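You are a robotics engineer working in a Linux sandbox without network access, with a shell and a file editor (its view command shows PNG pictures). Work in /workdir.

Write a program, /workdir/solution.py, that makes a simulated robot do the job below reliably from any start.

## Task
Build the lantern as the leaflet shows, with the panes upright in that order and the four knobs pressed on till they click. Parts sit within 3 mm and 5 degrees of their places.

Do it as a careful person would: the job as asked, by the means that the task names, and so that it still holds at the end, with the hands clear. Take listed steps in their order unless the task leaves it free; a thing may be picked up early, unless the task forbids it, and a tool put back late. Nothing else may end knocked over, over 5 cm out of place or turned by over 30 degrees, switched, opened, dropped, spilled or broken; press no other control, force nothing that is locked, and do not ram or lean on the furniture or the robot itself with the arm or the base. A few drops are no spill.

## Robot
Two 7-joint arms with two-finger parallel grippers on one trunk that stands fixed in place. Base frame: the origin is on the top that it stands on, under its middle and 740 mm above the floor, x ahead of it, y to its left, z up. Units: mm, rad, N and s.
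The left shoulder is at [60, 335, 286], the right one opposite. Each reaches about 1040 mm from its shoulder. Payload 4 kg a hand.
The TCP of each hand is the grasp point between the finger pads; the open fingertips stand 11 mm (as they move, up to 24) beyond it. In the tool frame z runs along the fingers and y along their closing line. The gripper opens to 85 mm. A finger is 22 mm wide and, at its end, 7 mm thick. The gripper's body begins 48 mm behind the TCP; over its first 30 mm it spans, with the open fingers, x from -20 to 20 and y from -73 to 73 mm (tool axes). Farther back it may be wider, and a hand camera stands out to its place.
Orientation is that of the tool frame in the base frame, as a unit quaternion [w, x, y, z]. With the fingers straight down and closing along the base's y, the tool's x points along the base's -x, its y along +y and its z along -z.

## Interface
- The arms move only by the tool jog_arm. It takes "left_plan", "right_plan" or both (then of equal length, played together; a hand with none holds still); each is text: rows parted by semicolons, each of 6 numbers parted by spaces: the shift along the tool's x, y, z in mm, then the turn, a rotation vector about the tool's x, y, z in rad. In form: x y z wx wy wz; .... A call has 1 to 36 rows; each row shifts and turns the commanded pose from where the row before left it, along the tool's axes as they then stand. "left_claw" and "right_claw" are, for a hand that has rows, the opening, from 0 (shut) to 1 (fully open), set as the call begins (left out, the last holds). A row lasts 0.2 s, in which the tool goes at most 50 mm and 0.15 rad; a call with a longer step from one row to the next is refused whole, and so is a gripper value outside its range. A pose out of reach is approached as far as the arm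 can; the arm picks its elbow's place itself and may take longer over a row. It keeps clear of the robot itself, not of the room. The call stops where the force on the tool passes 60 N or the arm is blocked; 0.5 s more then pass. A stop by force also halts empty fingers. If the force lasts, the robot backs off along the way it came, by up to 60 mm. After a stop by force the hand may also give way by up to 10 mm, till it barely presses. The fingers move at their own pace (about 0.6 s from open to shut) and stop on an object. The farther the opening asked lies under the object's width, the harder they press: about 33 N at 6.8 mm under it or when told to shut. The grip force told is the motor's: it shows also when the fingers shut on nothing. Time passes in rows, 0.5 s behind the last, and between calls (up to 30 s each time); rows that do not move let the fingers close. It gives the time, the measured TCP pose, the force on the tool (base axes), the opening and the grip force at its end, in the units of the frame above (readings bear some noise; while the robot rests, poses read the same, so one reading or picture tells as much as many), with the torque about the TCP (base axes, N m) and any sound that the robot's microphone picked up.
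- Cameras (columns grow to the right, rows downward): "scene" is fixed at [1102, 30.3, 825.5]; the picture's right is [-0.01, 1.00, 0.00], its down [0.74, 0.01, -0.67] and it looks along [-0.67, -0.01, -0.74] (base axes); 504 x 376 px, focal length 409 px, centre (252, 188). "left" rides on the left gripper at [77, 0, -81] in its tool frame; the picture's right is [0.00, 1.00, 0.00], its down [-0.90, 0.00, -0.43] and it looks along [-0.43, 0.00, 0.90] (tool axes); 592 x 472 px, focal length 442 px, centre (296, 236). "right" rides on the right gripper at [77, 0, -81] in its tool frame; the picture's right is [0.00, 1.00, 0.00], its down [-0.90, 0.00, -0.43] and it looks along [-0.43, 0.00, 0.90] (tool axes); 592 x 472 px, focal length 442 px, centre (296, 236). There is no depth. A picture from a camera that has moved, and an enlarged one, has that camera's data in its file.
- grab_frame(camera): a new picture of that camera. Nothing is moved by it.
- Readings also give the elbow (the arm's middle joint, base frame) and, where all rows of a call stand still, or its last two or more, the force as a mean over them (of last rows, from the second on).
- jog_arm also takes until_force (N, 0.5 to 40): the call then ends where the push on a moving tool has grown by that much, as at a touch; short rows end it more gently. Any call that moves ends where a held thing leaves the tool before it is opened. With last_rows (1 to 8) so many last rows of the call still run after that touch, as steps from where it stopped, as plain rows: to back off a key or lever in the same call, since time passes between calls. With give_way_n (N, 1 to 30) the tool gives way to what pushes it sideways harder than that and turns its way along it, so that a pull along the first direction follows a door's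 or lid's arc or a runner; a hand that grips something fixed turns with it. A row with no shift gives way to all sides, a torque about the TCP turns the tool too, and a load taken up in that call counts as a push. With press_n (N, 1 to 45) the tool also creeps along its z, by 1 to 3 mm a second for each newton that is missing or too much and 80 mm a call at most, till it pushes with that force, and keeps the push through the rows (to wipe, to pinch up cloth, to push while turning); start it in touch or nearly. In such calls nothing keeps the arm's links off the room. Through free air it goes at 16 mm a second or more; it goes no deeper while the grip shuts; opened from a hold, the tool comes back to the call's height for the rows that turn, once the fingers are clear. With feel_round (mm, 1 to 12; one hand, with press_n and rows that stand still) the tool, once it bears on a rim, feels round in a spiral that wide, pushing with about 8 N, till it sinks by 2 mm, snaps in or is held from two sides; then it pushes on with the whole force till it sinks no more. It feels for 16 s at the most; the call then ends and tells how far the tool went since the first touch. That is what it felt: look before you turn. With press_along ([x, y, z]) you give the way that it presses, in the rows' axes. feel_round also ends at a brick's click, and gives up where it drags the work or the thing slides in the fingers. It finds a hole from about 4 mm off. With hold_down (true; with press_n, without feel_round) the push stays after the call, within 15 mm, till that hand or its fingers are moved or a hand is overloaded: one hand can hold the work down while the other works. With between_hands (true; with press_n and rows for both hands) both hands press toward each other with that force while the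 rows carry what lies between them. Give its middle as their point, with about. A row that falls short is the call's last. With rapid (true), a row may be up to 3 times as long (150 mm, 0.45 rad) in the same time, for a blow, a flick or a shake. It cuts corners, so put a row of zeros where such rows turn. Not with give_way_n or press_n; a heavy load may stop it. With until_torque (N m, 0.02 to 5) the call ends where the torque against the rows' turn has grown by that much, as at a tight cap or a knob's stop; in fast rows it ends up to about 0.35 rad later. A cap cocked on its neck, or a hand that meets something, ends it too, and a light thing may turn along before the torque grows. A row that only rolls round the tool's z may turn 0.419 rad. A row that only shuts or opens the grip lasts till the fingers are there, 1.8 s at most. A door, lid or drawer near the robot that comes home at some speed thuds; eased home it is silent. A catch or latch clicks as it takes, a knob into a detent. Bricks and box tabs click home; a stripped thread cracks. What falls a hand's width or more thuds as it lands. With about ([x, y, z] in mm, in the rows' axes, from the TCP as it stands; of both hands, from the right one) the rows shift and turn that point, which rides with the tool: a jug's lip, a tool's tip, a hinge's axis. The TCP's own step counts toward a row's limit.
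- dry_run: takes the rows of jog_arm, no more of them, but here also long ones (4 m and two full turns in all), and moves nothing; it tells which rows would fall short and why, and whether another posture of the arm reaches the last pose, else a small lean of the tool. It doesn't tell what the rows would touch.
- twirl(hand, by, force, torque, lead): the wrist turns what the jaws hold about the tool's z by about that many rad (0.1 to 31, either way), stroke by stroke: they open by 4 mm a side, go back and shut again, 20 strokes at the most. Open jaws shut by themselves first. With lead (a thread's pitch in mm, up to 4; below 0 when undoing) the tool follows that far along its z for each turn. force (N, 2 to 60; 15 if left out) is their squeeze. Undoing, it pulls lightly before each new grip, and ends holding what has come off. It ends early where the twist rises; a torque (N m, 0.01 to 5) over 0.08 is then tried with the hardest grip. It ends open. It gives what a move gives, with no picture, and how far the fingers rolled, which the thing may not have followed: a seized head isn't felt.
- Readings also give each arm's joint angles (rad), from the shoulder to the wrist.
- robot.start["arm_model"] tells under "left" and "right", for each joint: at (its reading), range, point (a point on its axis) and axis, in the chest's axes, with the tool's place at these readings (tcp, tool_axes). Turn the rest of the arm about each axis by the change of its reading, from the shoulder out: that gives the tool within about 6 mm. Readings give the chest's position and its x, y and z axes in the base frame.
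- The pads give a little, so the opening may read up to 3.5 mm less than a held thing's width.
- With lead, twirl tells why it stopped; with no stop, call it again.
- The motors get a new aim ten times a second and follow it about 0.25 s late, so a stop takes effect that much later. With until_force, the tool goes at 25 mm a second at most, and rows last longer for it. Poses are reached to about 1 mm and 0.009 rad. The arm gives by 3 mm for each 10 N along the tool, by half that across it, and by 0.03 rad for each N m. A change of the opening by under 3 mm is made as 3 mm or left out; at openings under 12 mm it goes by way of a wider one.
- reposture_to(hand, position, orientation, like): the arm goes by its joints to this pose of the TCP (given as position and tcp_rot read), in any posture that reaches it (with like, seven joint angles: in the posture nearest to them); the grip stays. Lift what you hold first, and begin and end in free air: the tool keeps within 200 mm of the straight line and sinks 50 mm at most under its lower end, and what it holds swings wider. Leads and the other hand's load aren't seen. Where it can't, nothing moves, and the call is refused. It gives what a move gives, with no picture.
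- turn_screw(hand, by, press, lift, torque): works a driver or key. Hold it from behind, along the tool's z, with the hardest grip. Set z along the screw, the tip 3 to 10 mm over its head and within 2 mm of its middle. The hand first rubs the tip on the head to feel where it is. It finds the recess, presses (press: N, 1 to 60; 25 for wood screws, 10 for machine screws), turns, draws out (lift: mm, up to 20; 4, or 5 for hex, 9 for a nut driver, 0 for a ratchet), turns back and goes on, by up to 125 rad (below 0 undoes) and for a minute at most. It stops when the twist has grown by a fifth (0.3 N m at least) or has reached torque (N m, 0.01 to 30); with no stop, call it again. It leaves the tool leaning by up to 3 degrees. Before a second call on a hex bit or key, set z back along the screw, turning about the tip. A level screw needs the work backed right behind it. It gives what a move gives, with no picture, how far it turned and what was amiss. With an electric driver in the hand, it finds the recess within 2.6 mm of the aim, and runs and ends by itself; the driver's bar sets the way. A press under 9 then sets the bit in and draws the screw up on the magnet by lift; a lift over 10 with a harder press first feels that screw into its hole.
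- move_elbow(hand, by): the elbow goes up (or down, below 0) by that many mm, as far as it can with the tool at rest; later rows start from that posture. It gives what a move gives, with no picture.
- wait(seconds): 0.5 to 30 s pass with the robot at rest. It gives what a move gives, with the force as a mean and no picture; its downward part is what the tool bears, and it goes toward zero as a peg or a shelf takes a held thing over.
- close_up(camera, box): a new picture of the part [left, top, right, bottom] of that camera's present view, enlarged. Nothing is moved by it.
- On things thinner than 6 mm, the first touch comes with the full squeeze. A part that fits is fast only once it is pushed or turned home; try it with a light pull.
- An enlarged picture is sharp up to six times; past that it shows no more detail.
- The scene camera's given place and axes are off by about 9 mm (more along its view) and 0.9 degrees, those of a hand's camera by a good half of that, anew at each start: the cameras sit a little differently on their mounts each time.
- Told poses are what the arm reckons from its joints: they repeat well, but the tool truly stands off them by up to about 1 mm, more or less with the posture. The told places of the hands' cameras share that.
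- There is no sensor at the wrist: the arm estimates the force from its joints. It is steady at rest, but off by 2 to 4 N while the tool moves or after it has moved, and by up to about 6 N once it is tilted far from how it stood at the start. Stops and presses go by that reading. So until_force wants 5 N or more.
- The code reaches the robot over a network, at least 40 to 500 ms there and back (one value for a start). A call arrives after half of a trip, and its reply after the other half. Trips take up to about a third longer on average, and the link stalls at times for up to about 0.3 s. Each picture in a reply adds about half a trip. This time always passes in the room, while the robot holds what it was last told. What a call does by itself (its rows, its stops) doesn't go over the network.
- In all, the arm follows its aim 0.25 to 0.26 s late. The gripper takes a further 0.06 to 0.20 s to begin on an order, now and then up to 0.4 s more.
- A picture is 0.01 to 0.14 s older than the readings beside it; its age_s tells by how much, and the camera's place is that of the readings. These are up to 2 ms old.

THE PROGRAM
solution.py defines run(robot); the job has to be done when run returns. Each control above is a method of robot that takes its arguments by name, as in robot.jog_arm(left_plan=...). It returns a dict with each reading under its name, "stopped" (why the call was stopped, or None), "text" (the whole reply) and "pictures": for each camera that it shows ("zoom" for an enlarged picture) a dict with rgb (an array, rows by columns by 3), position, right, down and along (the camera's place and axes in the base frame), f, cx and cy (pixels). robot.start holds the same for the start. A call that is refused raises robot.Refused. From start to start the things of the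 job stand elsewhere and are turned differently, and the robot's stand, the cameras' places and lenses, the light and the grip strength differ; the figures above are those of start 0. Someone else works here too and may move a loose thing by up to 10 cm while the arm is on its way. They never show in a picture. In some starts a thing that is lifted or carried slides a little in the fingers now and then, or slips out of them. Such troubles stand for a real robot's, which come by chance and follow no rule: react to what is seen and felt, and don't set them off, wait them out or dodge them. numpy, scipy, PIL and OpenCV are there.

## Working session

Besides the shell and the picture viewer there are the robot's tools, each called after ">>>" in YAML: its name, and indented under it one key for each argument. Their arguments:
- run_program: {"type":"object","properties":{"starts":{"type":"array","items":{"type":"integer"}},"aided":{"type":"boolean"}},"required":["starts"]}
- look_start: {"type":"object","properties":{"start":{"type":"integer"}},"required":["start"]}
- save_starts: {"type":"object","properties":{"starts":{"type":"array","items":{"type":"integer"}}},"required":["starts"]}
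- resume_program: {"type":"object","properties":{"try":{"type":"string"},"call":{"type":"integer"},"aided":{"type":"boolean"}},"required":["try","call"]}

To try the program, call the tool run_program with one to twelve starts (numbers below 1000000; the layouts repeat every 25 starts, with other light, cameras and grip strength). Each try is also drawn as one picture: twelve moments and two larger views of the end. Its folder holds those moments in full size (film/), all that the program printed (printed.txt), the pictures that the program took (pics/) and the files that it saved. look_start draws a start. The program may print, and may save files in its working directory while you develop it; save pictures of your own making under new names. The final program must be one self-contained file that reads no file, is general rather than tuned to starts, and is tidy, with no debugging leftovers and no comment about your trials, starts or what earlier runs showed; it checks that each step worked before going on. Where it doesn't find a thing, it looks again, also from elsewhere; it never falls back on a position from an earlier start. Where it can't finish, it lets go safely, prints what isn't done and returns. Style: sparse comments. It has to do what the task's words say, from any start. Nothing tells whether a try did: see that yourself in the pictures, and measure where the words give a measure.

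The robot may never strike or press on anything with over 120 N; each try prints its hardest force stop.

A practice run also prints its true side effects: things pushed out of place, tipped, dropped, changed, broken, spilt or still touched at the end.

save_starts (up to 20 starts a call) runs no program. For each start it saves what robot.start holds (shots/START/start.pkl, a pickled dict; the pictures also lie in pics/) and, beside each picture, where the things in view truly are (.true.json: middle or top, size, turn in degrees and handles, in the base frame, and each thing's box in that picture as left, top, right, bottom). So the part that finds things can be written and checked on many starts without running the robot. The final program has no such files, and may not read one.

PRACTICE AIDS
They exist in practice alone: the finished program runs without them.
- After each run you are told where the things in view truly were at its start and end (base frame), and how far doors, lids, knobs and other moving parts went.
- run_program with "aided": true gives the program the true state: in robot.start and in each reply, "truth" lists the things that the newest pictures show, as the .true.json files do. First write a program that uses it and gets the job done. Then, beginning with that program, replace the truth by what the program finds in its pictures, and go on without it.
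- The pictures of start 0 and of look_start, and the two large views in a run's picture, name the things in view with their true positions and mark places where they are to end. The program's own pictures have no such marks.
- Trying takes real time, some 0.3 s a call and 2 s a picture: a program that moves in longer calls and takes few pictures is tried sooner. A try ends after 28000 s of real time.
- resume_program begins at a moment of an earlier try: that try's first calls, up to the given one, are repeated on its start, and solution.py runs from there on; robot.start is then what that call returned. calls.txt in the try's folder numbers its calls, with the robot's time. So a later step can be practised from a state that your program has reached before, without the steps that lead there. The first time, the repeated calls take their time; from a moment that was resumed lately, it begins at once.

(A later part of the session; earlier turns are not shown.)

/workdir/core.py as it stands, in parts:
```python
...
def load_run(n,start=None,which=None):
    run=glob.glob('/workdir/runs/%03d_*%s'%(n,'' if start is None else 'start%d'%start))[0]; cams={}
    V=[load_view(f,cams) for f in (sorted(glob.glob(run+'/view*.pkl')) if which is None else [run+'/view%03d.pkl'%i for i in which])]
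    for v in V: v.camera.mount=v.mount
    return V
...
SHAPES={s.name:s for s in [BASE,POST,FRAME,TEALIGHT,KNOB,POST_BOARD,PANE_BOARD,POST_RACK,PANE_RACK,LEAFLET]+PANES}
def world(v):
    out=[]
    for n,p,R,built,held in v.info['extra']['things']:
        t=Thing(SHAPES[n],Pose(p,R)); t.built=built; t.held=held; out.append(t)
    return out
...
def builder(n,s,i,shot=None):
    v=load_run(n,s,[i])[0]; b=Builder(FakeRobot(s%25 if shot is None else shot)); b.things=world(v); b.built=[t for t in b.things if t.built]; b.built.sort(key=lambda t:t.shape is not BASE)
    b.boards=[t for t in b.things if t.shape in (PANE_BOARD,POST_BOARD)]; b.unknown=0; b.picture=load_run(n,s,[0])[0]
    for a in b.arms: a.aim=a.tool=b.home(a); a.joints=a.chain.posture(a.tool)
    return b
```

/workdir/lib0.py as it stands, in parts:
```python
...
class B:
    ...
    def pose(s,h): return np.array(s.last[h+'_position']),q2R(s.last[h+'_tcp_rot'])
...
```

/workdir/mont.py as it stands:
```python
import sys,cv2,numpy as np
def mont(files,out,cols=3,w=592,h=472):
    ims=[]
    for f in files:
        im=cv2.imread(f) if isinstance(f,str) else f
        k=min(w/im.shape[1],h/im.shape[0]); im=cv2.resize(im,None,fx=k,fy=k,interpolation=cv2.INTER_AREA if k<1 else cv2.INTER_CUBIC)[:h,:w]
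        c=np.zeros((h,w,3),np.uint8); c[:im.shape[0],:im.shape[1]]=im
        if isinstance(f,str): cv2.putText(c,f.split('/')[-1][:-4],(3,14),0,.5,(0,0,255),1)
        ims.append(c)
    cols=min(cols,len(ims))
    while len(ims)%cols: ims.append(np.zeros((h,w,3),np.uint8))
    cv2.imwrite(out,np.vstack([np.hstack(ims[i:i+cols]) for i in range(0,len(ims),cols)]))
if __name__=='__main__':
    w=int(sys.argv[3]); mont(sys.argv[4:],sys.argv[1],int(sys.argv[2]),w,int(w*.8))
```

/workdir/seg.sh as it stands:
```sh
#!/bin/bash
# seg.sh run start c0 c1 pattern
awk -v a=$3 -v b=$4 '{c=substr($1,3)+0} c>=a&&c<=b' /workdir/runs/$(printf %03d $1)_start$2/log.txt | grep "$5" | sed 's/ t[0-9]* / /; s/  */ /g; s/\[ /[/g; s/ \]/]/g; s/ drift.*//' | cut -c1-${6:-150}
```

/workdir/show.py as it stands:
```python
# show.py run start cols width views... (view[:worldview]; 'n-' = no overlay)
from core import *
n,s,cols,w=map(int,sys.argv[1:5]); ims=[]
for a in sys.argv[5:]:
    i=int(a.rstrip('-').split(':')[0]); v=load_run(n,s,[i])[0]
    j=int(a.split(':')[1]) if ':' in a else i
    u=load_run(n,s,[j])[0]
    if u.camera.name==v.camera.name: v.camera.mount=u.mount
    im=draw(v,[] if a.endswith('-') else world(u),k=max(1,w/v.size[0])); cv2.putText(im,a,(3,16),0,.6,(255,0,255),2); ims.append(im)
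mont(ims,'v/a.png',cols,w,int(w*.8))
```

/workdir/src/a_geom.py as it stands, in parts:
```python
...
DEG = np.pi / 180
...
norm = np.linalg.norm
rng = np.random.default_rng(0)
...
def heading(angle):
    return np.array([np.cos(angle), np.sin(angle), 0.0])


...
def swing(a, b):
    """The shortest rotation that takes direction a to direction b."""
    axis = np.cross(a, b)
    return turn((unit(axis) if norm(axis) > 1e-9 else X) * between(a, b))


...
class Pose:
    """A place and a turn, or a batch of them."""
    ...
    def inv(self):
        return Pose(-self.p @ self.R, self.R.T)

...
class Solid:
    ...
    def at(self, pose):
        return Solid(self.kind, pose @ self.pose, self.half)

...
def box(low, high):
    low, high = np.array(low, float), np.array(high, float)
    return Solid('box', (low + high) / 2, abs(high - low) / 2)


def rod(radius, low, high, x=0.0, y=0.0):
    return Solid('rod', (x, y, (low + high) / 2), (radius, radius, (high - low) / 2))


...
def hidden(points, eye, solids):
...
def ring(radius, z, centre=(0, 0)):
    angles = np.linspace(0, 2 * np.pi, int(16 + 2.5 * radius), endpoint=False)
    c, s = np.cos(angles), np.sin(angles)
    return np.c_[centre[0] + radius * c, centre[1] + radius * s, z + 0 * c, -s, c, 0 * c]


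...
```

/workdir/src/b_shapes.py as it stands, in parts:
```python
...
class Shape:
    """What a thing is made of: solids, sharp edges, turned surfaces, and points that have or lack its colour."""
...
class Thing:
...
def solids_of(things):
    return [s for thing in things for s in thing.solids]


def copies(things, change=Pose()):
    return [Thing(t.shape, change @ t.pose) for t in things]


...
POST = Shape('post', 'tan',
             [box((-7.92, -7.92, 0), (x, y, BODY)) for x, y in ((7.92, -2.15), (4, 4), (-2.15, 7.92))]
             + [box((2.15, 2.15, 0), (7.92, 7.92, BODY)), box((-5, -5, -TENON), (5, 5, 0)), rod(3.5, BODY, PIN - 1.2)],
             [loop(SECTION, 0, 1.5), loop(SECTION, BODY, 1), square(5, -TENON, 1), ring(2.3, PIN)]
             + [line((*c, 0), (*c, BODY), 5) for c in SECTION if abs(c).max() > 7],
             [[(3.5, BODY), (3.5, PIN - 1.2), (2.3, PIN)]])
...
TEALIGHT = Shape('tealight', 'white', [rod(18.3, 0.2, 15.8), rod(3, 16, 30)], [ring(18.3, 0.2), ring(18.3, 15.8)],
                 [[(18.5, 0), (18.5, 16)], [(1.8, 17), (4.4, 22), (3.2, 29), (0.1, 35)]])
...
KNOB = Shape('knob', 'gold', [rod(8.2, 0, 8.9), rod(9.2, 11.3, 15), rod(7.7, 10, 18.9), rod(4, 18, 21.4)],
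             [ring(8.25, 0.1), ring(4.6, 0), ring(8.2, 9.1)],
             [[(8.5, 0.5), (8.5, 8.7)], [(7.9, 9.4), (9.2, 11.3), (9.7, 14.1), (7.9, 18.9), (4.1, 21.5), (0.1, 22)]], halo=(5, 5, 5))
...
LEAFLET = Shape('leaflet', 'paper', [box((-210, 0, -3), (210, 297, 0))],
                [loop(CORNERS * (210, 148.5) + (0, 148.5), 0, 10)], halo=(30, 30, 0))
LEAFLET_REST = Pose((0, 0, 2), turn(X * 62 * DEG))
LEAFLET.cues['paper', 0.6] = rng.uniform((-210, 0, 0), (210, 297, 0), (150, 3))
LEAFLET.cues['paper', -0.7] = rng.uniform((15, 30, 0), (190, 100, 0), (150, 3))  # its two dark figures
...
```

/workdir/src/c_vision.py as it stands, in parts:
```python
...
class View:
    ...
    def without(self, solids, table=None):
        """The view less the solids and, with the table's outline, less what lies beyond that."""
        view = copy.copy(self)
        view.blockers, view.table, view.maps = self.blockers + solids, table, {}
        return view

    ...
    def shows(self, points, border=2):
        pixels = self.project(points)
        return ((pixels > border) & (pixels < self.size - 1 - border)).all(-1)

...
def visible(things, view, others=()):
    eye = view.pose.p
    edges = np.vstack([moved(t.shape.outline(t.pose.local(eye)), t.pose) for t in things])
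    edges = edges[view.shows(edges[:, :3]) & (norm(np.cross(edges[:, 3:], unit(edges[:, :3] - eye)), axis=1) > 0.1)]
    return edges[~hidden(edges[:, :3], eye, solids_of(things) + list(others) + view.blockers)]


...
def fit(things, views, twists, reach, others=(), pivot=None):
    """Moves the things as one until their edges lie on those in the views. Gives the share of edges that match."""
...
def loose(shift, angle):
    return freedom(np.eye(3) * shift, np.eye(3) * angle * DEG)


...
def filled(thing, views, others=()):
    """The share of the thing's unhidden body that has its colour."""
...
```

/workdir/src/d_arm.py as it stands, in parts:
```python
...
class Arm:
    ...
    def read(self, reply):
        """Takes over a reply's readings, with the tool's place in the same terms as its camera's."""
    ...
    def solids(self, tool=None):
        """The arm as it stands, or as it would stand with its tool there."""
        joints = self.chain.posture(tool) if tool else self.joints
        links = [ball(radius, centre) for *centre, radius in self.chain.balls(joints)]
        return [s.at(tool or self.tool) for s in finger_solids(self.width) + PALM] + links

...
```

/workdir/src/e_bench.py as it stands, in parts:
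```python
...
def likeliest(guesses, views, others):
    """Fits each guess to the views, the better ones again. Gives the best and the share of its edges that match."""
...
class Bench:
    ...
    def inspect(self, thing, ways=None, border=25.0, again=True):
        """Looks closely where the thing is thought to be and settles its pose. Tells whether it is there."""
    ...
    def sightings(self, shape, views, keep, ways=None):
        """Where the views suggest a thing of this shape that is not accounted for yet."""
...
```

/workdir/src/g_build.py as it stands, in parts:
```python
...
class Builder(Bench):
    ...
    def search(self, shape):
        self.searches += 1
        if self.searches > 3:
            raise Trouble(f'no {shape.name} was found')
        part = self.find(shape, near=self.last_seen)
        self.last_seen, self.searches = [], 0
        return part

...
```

```bash
cd /workdir; cat > t2.py <<'E'
from core import *
import re
R=pickle.load(open('v/tj.pkl','rb'))
FLAME=Shape('flame','gold',[rod(2.8,19,29)],[ring(3,20)])
ims=[]
for key in (('tealight','ok'),('tealight','false')):
  out=[]
  for sh,col,lean,n,s,i in R[key]:
    L=open('runs/%03d_start%d/log.txt'%(n,s)).read()
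    m=re.findall(r" v%d\] +likeliest \d+ tealight c\[(.*?)\] yaw(\S+) lean([\d.]+)/?(\S*)"%i,L)[-1]
    c=np.array(m[0].split(),float); l=float(m[2])*DEG; z=heading(float(m[3] or 0)*DEG)*np.sin(l)+Z*np.cos(l); Rm=swing(Z,z)
    t=Thing(TEALIGHT,Pose(c-Rm@TEALIGHT.centre,Rm)); V=load_run(n,s,range(i-(2 if lean>30 else 1),i+1)); V=[v for v in V if v.camera.name!='scene']
    others=solids_of([x for x in world(V[-1]) if x.shape is not TEALIGHT])
    f=filled(Thing(FLAME,t.pose),V,others+t.solids[:1])
    vis=np.mean([~hidden(t.pose@FLAME.inside,v.pose.p,others+t.solids[:1]) for v in V])
    e=sum(len(visible([t],v,others)) for v in V)/sum(len(visible([t],v.without([]))) or 1 for v in V)
    out.append('%d/%d %.2f l%d f%.2f/%.2f e%.2f'%(s,i,sh,lean,f,vis,e))
  print(key,' | '.join(out))
E
python3 t2.py; python3 show.py 23 123 3 440 0:14 2:14 34:36
```

```text
('tealight', 'ok') 1/14 0.67 l1 f0.14/1.00 e1.00 | 22/14 0.55 l91 f0.41/0.95 e1.00 | 22/19 0.64 l2 f0.73/1.00 e1.00 | 24/14 0.69 l1 f0.40/1.00 e1.00 | 8/14 0.65 l1 f0.49/1.00 e1.00 | 9/29 0.69 l137 f0.00/0.00 e1.00 | 10/14 0.65 l36 f0.18/1.00 e1.00 | 12/14 0.63 l41 f0.91/1.00 e1.00 | 2/14 0.70 l1 f0.50/1.00 e1.00 | 20/14 0.69 l35 f0.96/1.00 e1.00 | 100/14 0.65 l2 f0.54/1.00 e1.00 | 102/15 0.65 l2 f0.59/1.00 e1.00 | 103/14 0.68 l1 f0.20/1.00 e1.00 | 106/14 0.67 l1 f0.51/1.00 e1.00 | 109/15 0.61 l137 f0.00/0.00 e1.00 | 109/20 0.61 l136 f0.00/0.00 e1.00 | 109/25 0.62 l1 f0.54/1.00 e1.00 | 110/19 0.63 l35 f0.31/1.00 e1.00 | 111/16 0.67 l1 f0.41/1.00 e1.00 | 112/15 0.62 l38 f0.96/1.00 e1.00 | 113/14 0.77 l1 f0.50/1.00 e1.00 | 114/14 0.63 l1 f0.42/1.00 e0.96 | 115/14 0.72 l1 f0.63/1.00 e0.92 | 116/14 0.67 l1 f0.39/1.00 e1.00 | 117/14 0.67 l1 f0.45/1.00 e1.00 | 119/14 0.68 l33 f0.62/1.00 e1.00 | 120/15 0.60 l34 f0.99/1.00 e1.00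 | 120/21 0.58 l31 f0.95/1.00 e1.00 | 121/14 0.61 l2 f0.41/1.00 e1.00 | 123/126 0.64 l1 f0.54/1.00 e1.00 | 140/14 0.66 l1 f0.34/1.00 e0.97 | 2/14 0.68 l1 f0.46/1.00 e1.00 | 22/21 0.58 l91 f0.50/0.90 e1.00 | 9/15 0.69 l137 f0.22/0.06 e1.00 | 9/20 0.66 l135 f0.00/0.00 e1.00 | 9/25 0.68 l1 f0.61/1.00 e1.00
('tealight', 'false') 9/20 0.20 l150 f0.00/0.00 e1.00 | 9/24 0.39 l125 f0.04/0.85 e1.00 | 9/26 0.22 l143 f0.00/0.02 e1.00 | 123/14 0.66 l1 f0.50/1.00 e1.00 | 123/20 0.35 l108 f0.00/0.33 e0.94 | 123/25 0.31 l48 f0.00/1.00 e1.00 | 123/31 0.34 l105 f0.00/0.67 e0.92 | 123/35 0.54 l85 f0.00/0.00 e0.48 | 123/45 0.47 l90 f0.00/0.00 e0.34 | 123/49 0.45 l91 f0.00/0.00 e0.25 | 123/56 0.46 l104 f0.00/0.00 e0.57 | 123/59 0.43 l103 f0.00/0.00 e0.62 | 123/62 0.44 l103 f0.00/0.00 e0.62 | 123/68 0.37 l101 f0.00/0.00 e0.50 | 123/76 0.36 l115 f0.00/0.50 e0.82 | 123/79 0.16 l84 f0.00/0.84 e0.65 | 123/83 0.46 l87 f0.00/0.00 e0.57 | 123/90 0.47 l95 f0.00/0.00 e0.31 | 123/94 0.47 l90 f0.00/0.00 e0.34 | 123/98 0.47 l91 f0.00/0.00 e0.25 | 123/102 0.37 l90 f0.00/0.33 e0.35 | 123/107 0.55 l89 f0.00/0.33 e0.34 | 123/111 0.00 l89 f0.00/0.00 e0.00 | 123/116 0.33 l84 f0.00/0.52 e1.00 | 123/122 0.41 l88 f0.00/0.67 e0.65
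```

View /workdir/v/a.png

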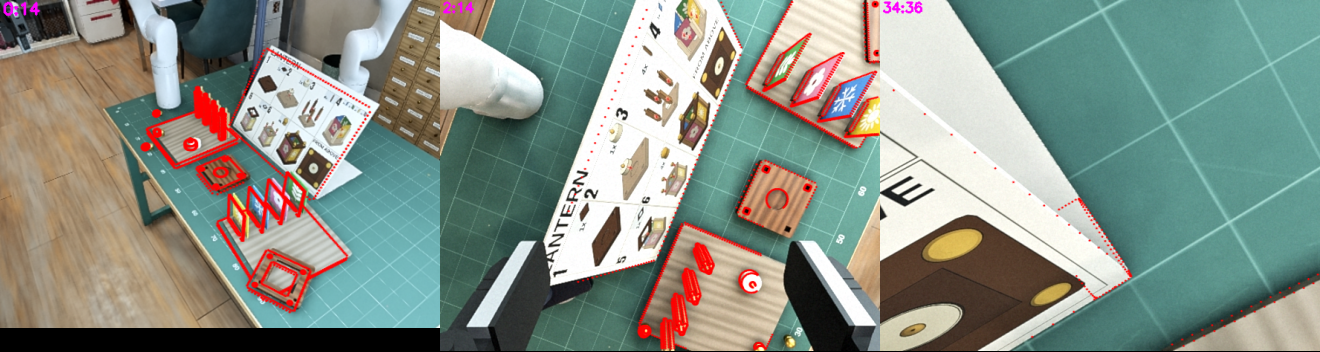

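```bash
cd /workdir; cat > t3.py <<'E'
# rank of the true part among search proposals
from core import *
import re,time
if 'flame' in sys.argv: TEALIGHT.cues['gold', 0.5] = rng.uniform((-2, -2, 19), (2, 2, 29), (150, 3))
for n in (20,21,22,23):
  for d in sorted(glob.glob('runs/%03d_*'%n)):
    s=int(d.split('start')[1]); L=open(d+'/log.txt').read().split('\n')
    took=[(k,m[1],np.array(m[2].split(),float)-(0,0,30)) for k,l in enumerate(L) for m in [re.search(r'took (.*?) c\[(.*?)\]',l)] if m]
    first=next((k for k,l in enumerate(L) if 'STATE' in l),1e9); cnt=0
    for k,l in enumerate(L):
        m=re.search(r" v(\d+)\] sightings \['(.*?) c",l)
        if not m or k<first: continue
        if 'flame' in sys.argv and m[2]!='tealight': continue
        i=int(m[1]); prev=int(re.search(r' v(\d+)\]',[x for x in L[:k] if re.search(r' v(\d+)\]',x) and 'no way' not in x and 'elbow' not in x and 'STRAI' not in x and 'jog' not in x][-1])[1]); shape=SHAPES[m[2]]
        c=next((p for j,nm,p in took if j>k and nm==m[2]),None)
        if c is None or cnt>=3: continue
        V=load_run(n,s,range(max(prev+1,i-1),i+1))
        if not V or not any(v.shows(c[None])[0] for v in V): continue
        cnt+=1
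        b=builder(n,s,i); b.scene.sight=b.picture; t0=time.time()
        S=b.sightings(shape,V,6); t1=time.time()
        o=b.others(); res=[likeliest(copies([t]),V,o) for t in S]
        print(n,s,i,len(V),V[0].camera.name[:2],shape.name[:5],' '.join('%s%.2f/%.1f'%('*'*bool(norm(t.centre-c)<25),sh,filled(x,V,o)) for t,(x,sh) in zip(S,res)),'%.1f %.1f'%(t1-t0,time.time()-t1),flush=True)
E
(python3 t3.py > v/t3a.txt 2>&1 &); python3 t3.py flame > v/t3b.txt 2>&1; sleep 100; cat v/t3a.txt; echo; cat v/t3b.txt
```

```text
20 22 17 2 ri teali *0.71/0.8 *0.32/0.8 0.24/0.3 0.27/0.2 0.31/0.2 0.33/0.2 2.2 0.5
20 24 257 2 ri knob *0.40/0.6 0.20/0.1 0.32/0.0 0.46/0.0 2.3 0.4
20 9 27 1 sc teali *0.80/1.0 0.69/1.0 *0.51/1.0 0.27/1.0 0.50/1.0 0.30/0.8 1.0 0.3
21 12 79 2 ri post *0.66/1.0 0.42/0.9 0.30/0.9 0.42/0.9 0.52/0.8 0.34/0.9 2.4 1.5
21 2 64 1 sc post 0.54/0.7 0.37/0.7 0.40/0.7 0.51/0.7 0.30/0.8 0.47/0.7 1.1 0.5
21 2 77 2 ri post *0.79/0.8 0.30/0.9 *0.49/0.7 0.29/0.8 0.32/1.0 0.32/0.9 2.2 0.9
21 2 138 2 ri bloss *0.57/0.5 0.25/0.4 0.35/0.4 0.39/0.3 0.41/0.7 0.33/0.4 2.0 0.6
Traceback (most recent call last):
  File "/workdir/t3.py", line 14, in <module>
    i=int(m[1]); prev=int(re.search(r' v(\d+)\]',[x for x in L[:k] if re.search(r' v(\d+)\]',x) and 'no way' not in x and 'elbow' not in x and 'STRAI' not in x and 'jog' not in x][-1])[1]); shape=SHAPES[m[2]]
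                                                                                                                                                                                                    ~~~~~~^^^^^^
KeyError: 'lantern'

20 22 17 2 ri teali *0.71/0.8 *0.36/0.7 *0.15/0.4 0.33/0.3 0.35/0.2 0.21/0.3 2.4 0.6
20 9 27 1 sc teali 0.67/1.0 *0.56/1.0 *0.51/1.0 0.27/1.0 0.29/1.0 0.41/0.9 1.2 0.3
23 120 18 2 ri teali *0.58/0.8 *0.27/0.4 *0.26/0.6 *0.27/0.2 0.23/0.1 0.20/0.1 2.1 0.6
23 123 22 2 ri teali *0.70/0.7 0.22/0.7 0.38/0.9 0.43/0.6 0.43/0.9 0.40/0.8 2.3 0.5
23 123 32 1 sc teali 0.13/0.9 0.44/0.9 0.20/1.0 0.54/0.9 0.45/0.8 0.12/1.0 1.3 0.3
23 123 80 1 sc teali 0.48/1.0 0.51/0.9 *0.28/0.6 *0.79/1.0 0.21/1.0 0.54/0.9 1.3 0.3
```

```bash
cd /workdir; sed -i "s/if not m or k<first: continue/if not m or k<first or m[2]=='lantern' or (n,s) in ((20,22),(20,24),(20,9),(21,12),(21,2)): continue/" t3.py; python3 t3.py; ./seg.sh 23 119 276 610 'inspect\|TROUBLE\|plan\|sight\|took\|PUT\|jog\|lower' 190 | head -70
```

```text
22 111 163 2 ri knob *0.54/0.8 *0.44/0.4 *0.39/0.4 0.39/0.0 0.54/0.1 0.45/0.0 2.0 0.4
23 117 170 1 sc knob *0.58/0.3 0.62/0.3 *0.57/0.3 0.63/0.1 0.61/0.0 0.62/0.3 1.0 0.3
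23 119 86 2 ri leaf  0.60/0.7 0.64/0.7 0.47/0.6 0.59/0.7 0.39/0.5 0.49/0.7 2.1 0.6
23 119 103 2 ri leaf  0.37/0.6 0.44/0.7 0.27/0.7 0.38/0.7 0.18/0.5 0.27/0.6 1.9 0.6
23 119 111 2 ri leaf  0.41/0.8 0.32/0.8 0.46/0.9 0.44/0.7 0.49/0.7 0.34/0.6 2.1 0.5
23 120 18 2 ri teali *0.57/0.8 *0.33/0.5 0.24/0.1 0.26/0.1 *0.22/0.5 0.22/0.1 1.6 0.5
23 121 110 2 le frame *0.77/1.0 0.31/0.7 0.22/0.4 0.20/0.5 0.25/0.6 0.21/0.3 2.0 1.0
23 123 22 2 ri teali 0.51/0.8 0.26/0.8 *0.70/0.8 0.34/0.9 0.31/0.9 0.49/1.0 1.6 0.5
23 123 32 1 sc teali 0.25/1.0 0.32/0.9 0.49/0.9 0.21/1.0 0.21/1.0 0.45/0.8 0.8 0.3
23 123 80 1 sc teali 0.20/1.0 *0.47/1.0 *0.68/1.0 0.16/0.9 *0.72/0.9 0.50/0.9 0.9 0.3
23 2 186 1 sc knob 0.47/0.7 *0.46/0.7 0.40/0.2 0.70/0.2 0.44/0.0 0.38/0.0 1.0 0.3
23 9 70 2 ri post *0.58/0.6 *0.34/0.4 0.27/0.4 0.27/0.4 0.25/0.5 0.30/0.5 2.0 0.8
[c276 v83] inspect True leaf pane c[750.9 -114.6 58.1] yaw1.3 lean1.8/-88
[c276 v83] plan leaf pane right tilt 15 True [1.04 0. 91.86] 17 [642.83 0.32 100.47 -0.05 -0.26 -0.3] cost 1 [] cpu 68
[c284 v84] took leaf pane c[750.5 -114. 88.1] yaw-178.7 lean1.5/-96 width 2.7 34.5
[c286 v84] jog_arm stopped in row 12 (right hand): the held thing left the tool; the commanded pose is now the measured one ['heard: thud']
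[c286 v84] TROUBLE the leaf pane slipped out of the fingers
[c286 v84] sightings []
[c292 v86] sightings ['leaf pane c[562.2 -217.5 49.5] yaw1.2 lean0.0/0', 'leaf pane c[563. -216.3 69.5] yaw-179.0 lean0.0/0']
[c298 v88] inspect True leaf pane c[571.5 -212.6 45.2] yaw176.6 lean2.0/-119
[c298 v88] plan leaf pane right tilt 8 True [-0. -13.04 103.75] 85.0 [532.97 0.3 99.87 -0.1 0.02 1.21] cost 8 [] cpu 74
[c304 v89] jog_arm stopped in row 11 (right hand): touch []
[c304 v89] TROUBLE the fingers did not get round the leaf pane
[c316 v91] inspect True leaf pane c[571.7 -212.5 45.] yaw176.6 lean1.3/-114
[c316 v91] plan leaf pane right tilt 0 True [0. 11. 105.33] 85.0 [523. 0.23 101.03 0.02 -0.01 -1.86] cost 8 [] cpu 77
[c322 v92] jog_arm stopped in row 11 (right hand): touch []
[c322 v92] TROUBLE the fingers did not get round the leaf pane
[c340 v97] inspect True leaf pane c[568.9 -216.2 24.7] yaw56.6 lean105.7/-34
[c340 v97] inspect True leaf pane c[568.9 -216.2 24.7] yaw56.6 lean105.7/-34
[c340 v97] plan leaf pane right tilt 97 True [0. 17.62 97.77] 85.0 [602.77 0.13 28.58 0.05 0.14 -0.71] cost 38 [30, 30] cpu 86
[c350 v98] TROUBLE the fingers did not close well on the leaf pane
[c362 v101] inspect False leaf pane c[568.7 -216.3 24.7] yaw56.5 lean105.7/-34
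[c362 v101] sightings []
[c368 v103] sightings ['leaf pane c[595.4 -233.7 56.1] yaw-137.3 lean45.0/133', 'leaf pane c[575.4 -224.4 21.5] yaw59.0 lean90.0/-31']
[c377 v106] inspect False leaf pane c[595.4 -233.7 56.1] yaw-137.3 lean45.0/133
[c386 v109] inspect False leaf pane c[575.4 -224.4 21.5] yaw59.0 lean90.0/-31
[c392 v111] sightings ['leaf pane c[603.9 -242.7 38.9] yaw-128.7 lean140.0/141', 'leaf pane c[618.7 -253.8 65.5] yaw53.0 lean0.0/0']
[c410 v117] inspect True leaf pane c[578.8 -228.1 43.6] yaw-125.6 lean82.5/145
[c410 v117] inspect True leaf pane c[578.8 -228.1 43.6] yaw-125.6 lean82.5/145
[c410 v117] plan leaf pane right tilt 97 True [0. 14.75 36.96] 85.0 [573.81 0.03 56.48 0.26 0.14 2.51] cost 40 [30, 30] cpu 111
[c420 v118] TROUBLE the fingers did not close well on the leaf pane
[c435 v121] inspect True leaf pane c[559.2 -242. 32.4] yaw-145.2 lean67.4/133
[c435 v121] plan leaf pane right tilt 90 True [-0. -16.33 39.] 85.0 [506.11 -0.17 42.41 0.53 0.07 -0.72] cost 39 [30, 30] cpu 116
[c445 v122] took leaf pane c[558.3 -241.2 61.3] yaw35.0 lean67.5/133 width 75.1 39.2
[c445 v122] TROUBLE the right arm found no free way
[c459 v123] lower True [-0.28 2.14 0.07] [0.04 -0.03 0.2]
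[c461 v123] PUT False leaf pane c[480.3 -319.9 3.4] yaw-150.0 lean90.0/-60 [110.19 -60.76 -16.15] [-88.26 20.35 -20.05]
[c461 v123] TROUBLE the leaf pane does not sit in its place
[c476 v126] inspect True leaf pane c[479.6 -320.3 1.6] yaw-149.9 lean90.0/-60
[c476 v126] plan leaf pane right tilt 38 True [-0. -18.67 95.26] 85.0 [615.83 -0.4 20.24 0.55 0.74 2.5] cost 13 [18, 18] cpu 121
[c483 v127] jog_arm stopped in row 10 (right hand): touch []
[c486 v127] took leaf pane c[478.7 -319.1 29.9] yaw-149.6 lean90.0/-60 width 74.8 39.5
[c491 v129] sightings ['lantern c[510.2 -195.7 68.4] yaw42.8 lean0.0/0', 'lantern c[512.4 -209.5 68.4] yaw-33.8 lean0.0/0']
[c497 v131] inspect False lantern c[510.2 -195.7 68.4] yaw42.8 lean0.0/0
[c503 v133] inspect False lantern c[512.4 -209.5 68.4] yaw-33.8 lean0.0/0
[c509 v135] sightings ['lantern c[512. -195.5 68.4] yaw41.6 lean0.0/0', 'lantern c[454.5 -128.4 68.4] yaw-140.0 lean0.0/0']
[c515 v137] inspect False lantern c[454.5 -128.4 68.4] yaw-140.0 lean0.0/0
[c516 v138] sightings ['lantern c[511.3 -193.6 68.4] yaw42.4 lean0.0/0', 'lantern c[453.3 -139.4 68.4] yaw-129.7 lean0.0/0']
[c521 v139] jog_arm stopped in row 13 (right hand): the held thing left the tool; the commanded pose is now the measured one ['heard: thud']
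[c521 v139] TROUBLE the leaf pane slipped out of the fingers
[c521 v139] sightings []
[c527 v141] sightings ['leaf pane c[413.3 -223.8 21.5] yaw41.1 lean90.0/-49', 'leaf pane c[407.9 -220.3 38.9] yaw-140.5 lean140.0/129']
[c536 v144] inspect True leaf pane c[414.4 -224.2 19.5] yaw41.1 lean90.0/-49
[c536 v144] plan leaf pane right tilt 90 True [0. 16.33 39.] 85.0 [348.11 0.3 35.77 0.02 -0.05 -1.15] cost 37 [30, 30] cpu 152
[c543 v145] jog_arm stopped in row 10 (right hand): touch []
[c546 v145] took leaf pane c[414.8 -223.1 48.1] yaw41.1 lean90.0/-49 width 75.1 39.4
[c548 v145] TROUBLE the right arm did not arrive (None)
[c560 v146] lower True [0.1 -3.39 0.35] [0.11 -0.18 -0.04]
[c562 v146] PUT False leaf pane c[480.1 -320.3 2.] yaw29.8 lean90.1/-60 [-110.02 57.72 -17.37] [88.52 -19.86 -19.88]
[c562 v146] TROUBLE the leaf pane does not sit in its place
[c577 v149] inspect True leaf pane c[480.6 -320.3 1.9] yaw30.0 lean89.8/-60
[c577 v149] plan leaf pane right tilt 30 True [-0. -17.69 97.64] 85.0 [635.2 -0.43 19.79 0.61 0.85 2.53] cost 17 [30, 30] cpu 157
[c587 v150] took leaf pane c[478.7 -319.6 28.7] yaw-149.9 lean89.7/-60 width 74.8 38.4
[c592 v152] sightings ['lantern c[512.8 -198.2 68.4] yaw47.2 lean0.0/0', 'lantern c[510.1 -220.5 68.4] yaw19.3 lean0.0/0']
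[c598 v154] inspect True lantern c[515.1 -197.8 68.2] yaw45.0 lean0.0/0
[c598 v154] TROUBLE the base was not where it had been seen
[c607 v158] lower True [0.32 0.23 -3.28] [-0.08 -0.19 -0.37]
```

View /workdir/runs/023_start119/film.png

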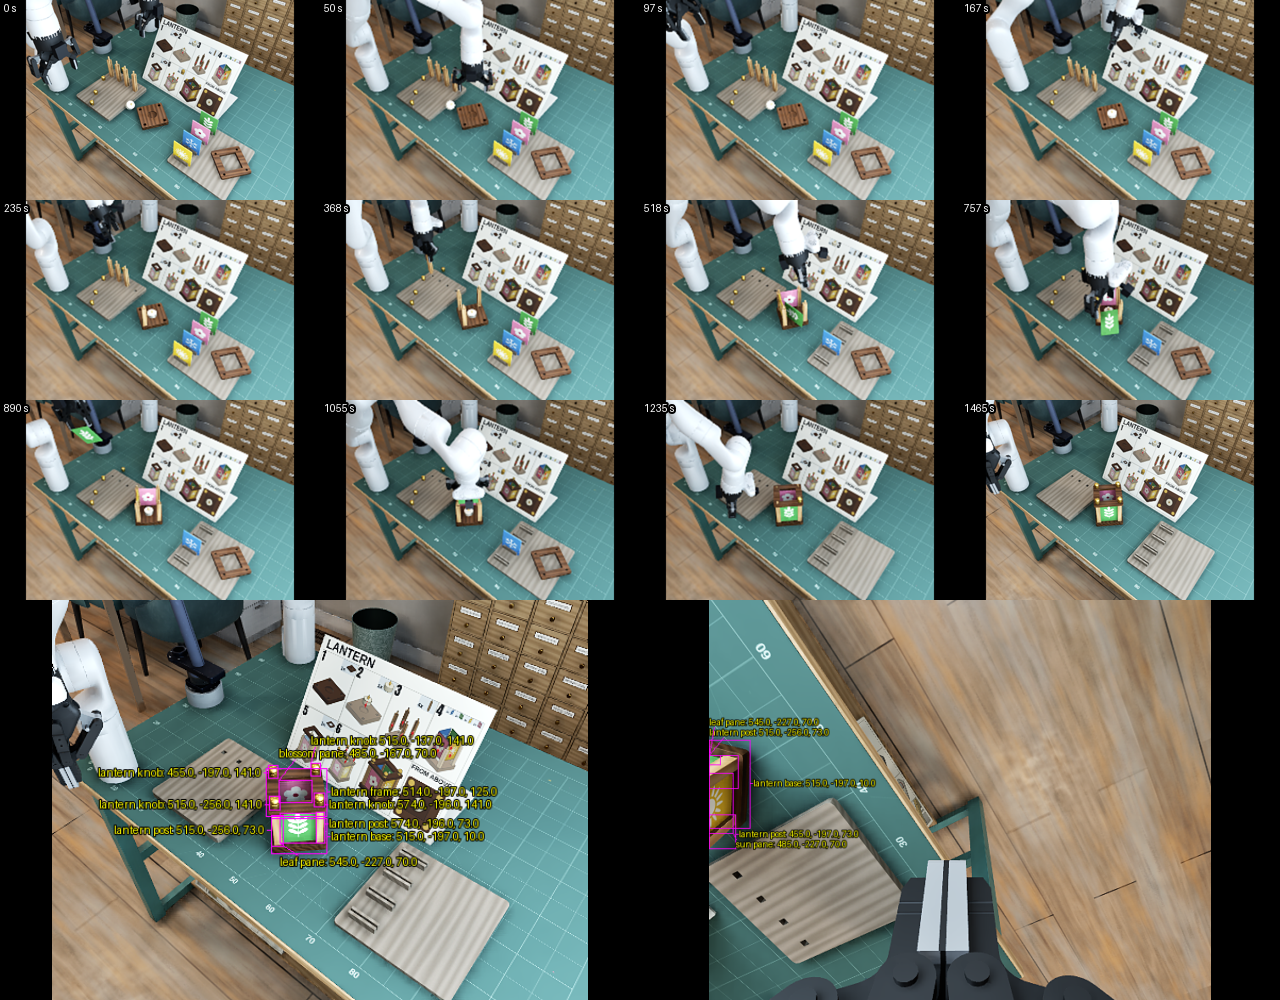

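```bash
cd /workdir; python3 show.py 23 119 4 330 85:89 86:89 87:89 88:89 95:98 96:98 97:98 98 115:118 116:118 117:118 130
```

```text
(no output)
```

View /workdir/v/a.png

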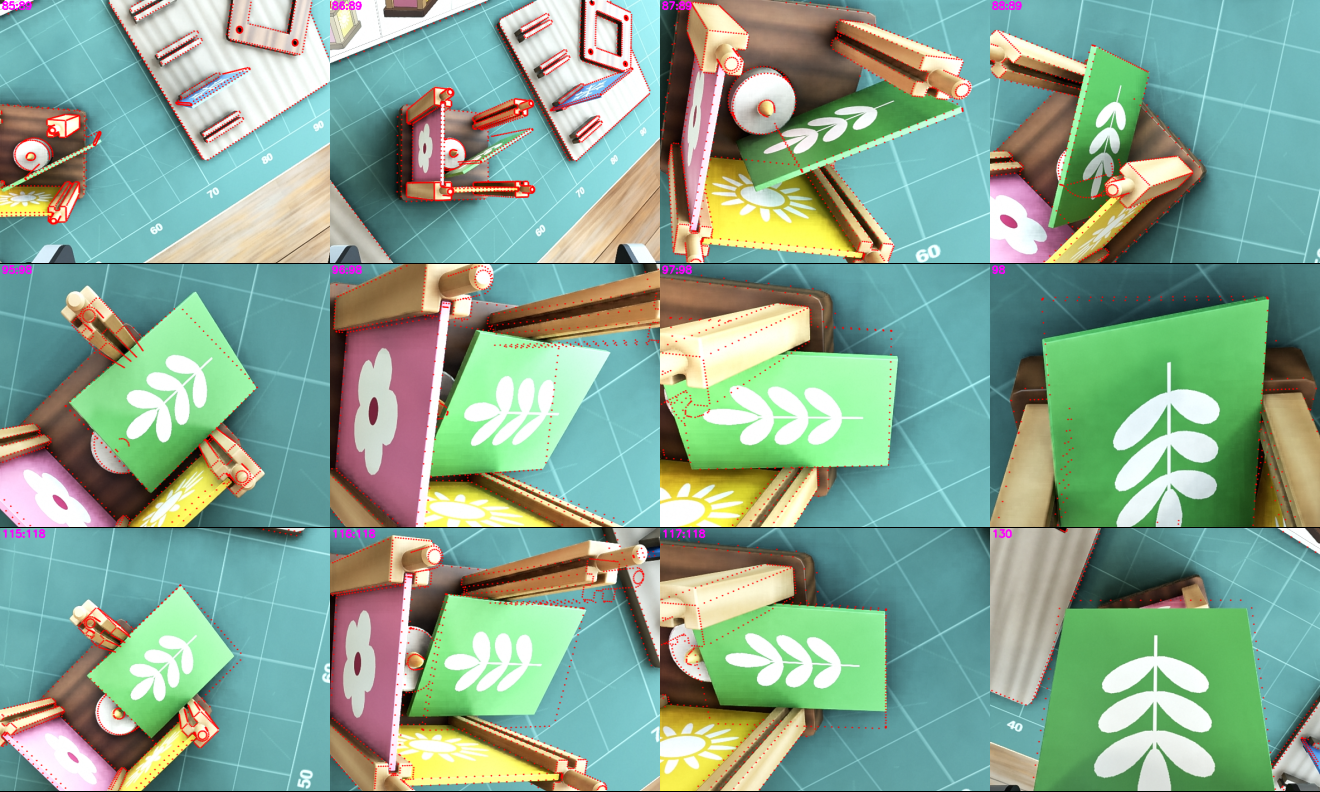

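```bash
cd /workdir; cat ed.py
python3 - <<'E'
from ed import *
rep('b',"""LEAFLET.cues['paper', 0.6]""","""LEAFLET.solids.append(box((-235, -5, 0), (235, 190, 22)).at(LEAFLET_REST.inv()))  # its foot
LEAFLET.cues['paper', 0.6]""")
E
cat > t4.py <<'E'
# replay hard inspects: t4.py
from core import *
import re,time
C=[(23,119,88,2),(23,119,91,2),(23,119,97,3),(23,119,101,3),(23,119,106,3),(23,119,109,3),(23,119,117,3),(23,119,121,3),(21,2,212,3),(21,2,249,3),(21,2,252,3),(21,2,74,3),(23,22,21,3),(23,120,21,3),(23,2,163,3),(23,123,35,3),(23,123,31,3),(23,123,122,3)]
if sys.argv[1:]: C=C[int(sys.argv[1])::2]
for n,s,i,k in C:
    L=open('runs/%03d_start%d/log.txt'%(n,s)).read()
    b=builder(n,s,i); V=load_run(n,s,range(i-k+1,i+1)); b.scene.sight=b.picture
    for arm in b.arms: arm.calibrated=True
    m=re.findall(r" v%d\] +likeliest \d+ (.*?) c\[(.*?)\] yaw(\S+) lean([\d.]+)/?(\S*) (\S+)"%i,L)[-1]; shape=SHAPES[m[0]]; c=np.array(m[1].split(),float)
    b.things=[t for t in b.things if t.shape is not shape or norm(t.centre-c)>(25 if shape in (KNOB,POST) else 900)]
    out=[]
    for rep in range(2):
        t=Thing(shape,Pose(c-shape.centre)); b.views_of=lambda *a:V; t0=time.process_time()
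        r=b.inspect(t,None,40,False); out.append('%s %s l%.0f %.2f %.2f %.0fs'%(r,t.centre.round(),t.lean/DEG,fit(copies([t]),V,loose(.3,.3),1.5,b.others()),filled(t,V,b.others()),time.process_time()-t0))
    print(s,i,shape.name[:5],m[5],' | '.join(out),flush=True)
E
python3 t4.py 0 > v/0.txt & python3 t4.py 1 > v/1.txt; wait; cat v/0.txt v/1.txt | sort
```

```text
def rep(f,a,b,n=1):
    p='/workdir/'+(f if '.' in f else 'src/'+[x for x in __import__('os').listdir('/workdir/src') if x.startswith(f+'_')][0])
    s=open(p).read(); assert s.count(a)==n,(f,s.count(a),a[:80]); open(p,'w').write(s.replace(a,b))
def repdef(f,name,b):
    """replace a def (method or function) by name"""
    import re
    p='/workdir/src/'+[x for x in __import__('os').listdir('/workdir/src') if x.startswith(f+'_')][0]
    L=open(p).read().split('\n'); ks=[k for k,l in enumerate(L) if re.match(r'\s*def %s\('%name,l) and len(l)-len(l.lstrip())<=4]; assert len(ks)==1,(name,ks)
    k=ks[0]; ind=len(L[k])-len(L[k].lstrip()); e=k+1
    while e<len(L) and (not L[e].strip() or len(L[e])-len(L[e].lstrip())>ind): e+=1
    while not L[e-1].strip(): e-=1
    if b: L[k:e]=b.strip('\n').split('\n')
    else: del L[k:e+(1 if ind else 2)]
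    open(p,'w').write('\n'.join(L))
119 101 leaf  0.37 True [ 579. -223.   21.] l97 0.43 0.62 5s | False [ 578. -221.   49.] l0 0.14 0.46 4s
119 106 leaf  0.33 True [ 578. -226.   36.] l83 0.84 0.75 4s | False [ 574. -228.   28.] l0 0.13 0.53 6s
119 109 leaf  0.41 False [ 578. -223.   21.] l0 0.10 0.60 4s | True [ 579. -226.   36.] l83 0.78 0.78 4s
119 117 leaf  0.48 False [ 579. -228.   44.] l0 0.13 0.50 6s | True [ 577. -222.   20.] l97 0.52 0.68 4s
119 121 leaf  0.86 True [ 559. -242.   32.] l67 0.86 0.73 5s | False [ 559. -242.   32.] l0 0.10 0.57 6s
119 88 leaf  0.66 True [ 571. -213.   45.] l2 0.66 0.66 2s | True [ 571. -213.   45.] l2 0.66 0.66 2s
119 91 leaf  0.66 True [ 571. -218.   45.] l5 0.67 0.70 2s | True [ 571. -215.   45.] l1 0.67 0.73 2s
119 97 leaf  0.45 True [ 570. -217.   24.] l106 0.44 0.71 4s | True [ 571. -220.   39.] l74 0.79 0.75 4s
120 21 teali 0.58 True [ 381. -205.   22.] l31 0.58 0.85 4s | True [ 381. -205.   22.] l31 0.58 0.83 4s
123 122 teali 0.41 False [295. 325.  18.] l0 0.26 0.53 2s | False [295. 325.  18.] l0 0.26 0.53 2s
123 31 teali 0.34 False [709.  80.  20.] l0 0.17 0.37 3s | False [709.  80.  20.] l0 0.17 0.37 4s
123 35 teali 0.54 False [442. 249.  18.] l0 0.00 0.00 2s | True [432. 261.  42.] l86 0.45 0.94 2s
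2 163 knob 0.65 True [ 136. -340.    8.] l81 0.64 0.81 4s | True [ 136. -340.    8.] l81 0.64 0.85 4s
2 212 bloss 0.47 True [ 436. -385.    2.] l90 0.91 0.70 3s | True [ 436. -385.    2.] l90 0.91 0.70 3s
2 249 leaf  0.48 True [ 592. -196.   15.] l94 0.81 0.76 4s | True [ 592. -196.   15.] l94 0.81 0.76 3s
2 252 leaf  0.58 True [ 593. -195.   15.] l95 0.67 0.76 4s | True [ 593. -195.   15.] l95 0.67 0.76 4s
2 74 post 0.54 True [ 429. -140.   66.] l180 0.63 0.70 5s | True [ 438. -175.   28.] l90 0.74 0.71 6s
22 21 teali 0.58 True [ 394. -179.   18.] l91 0.58 0.83 4s | True [ 394. -179.   18.] l91 0.58 0.83 4s
```

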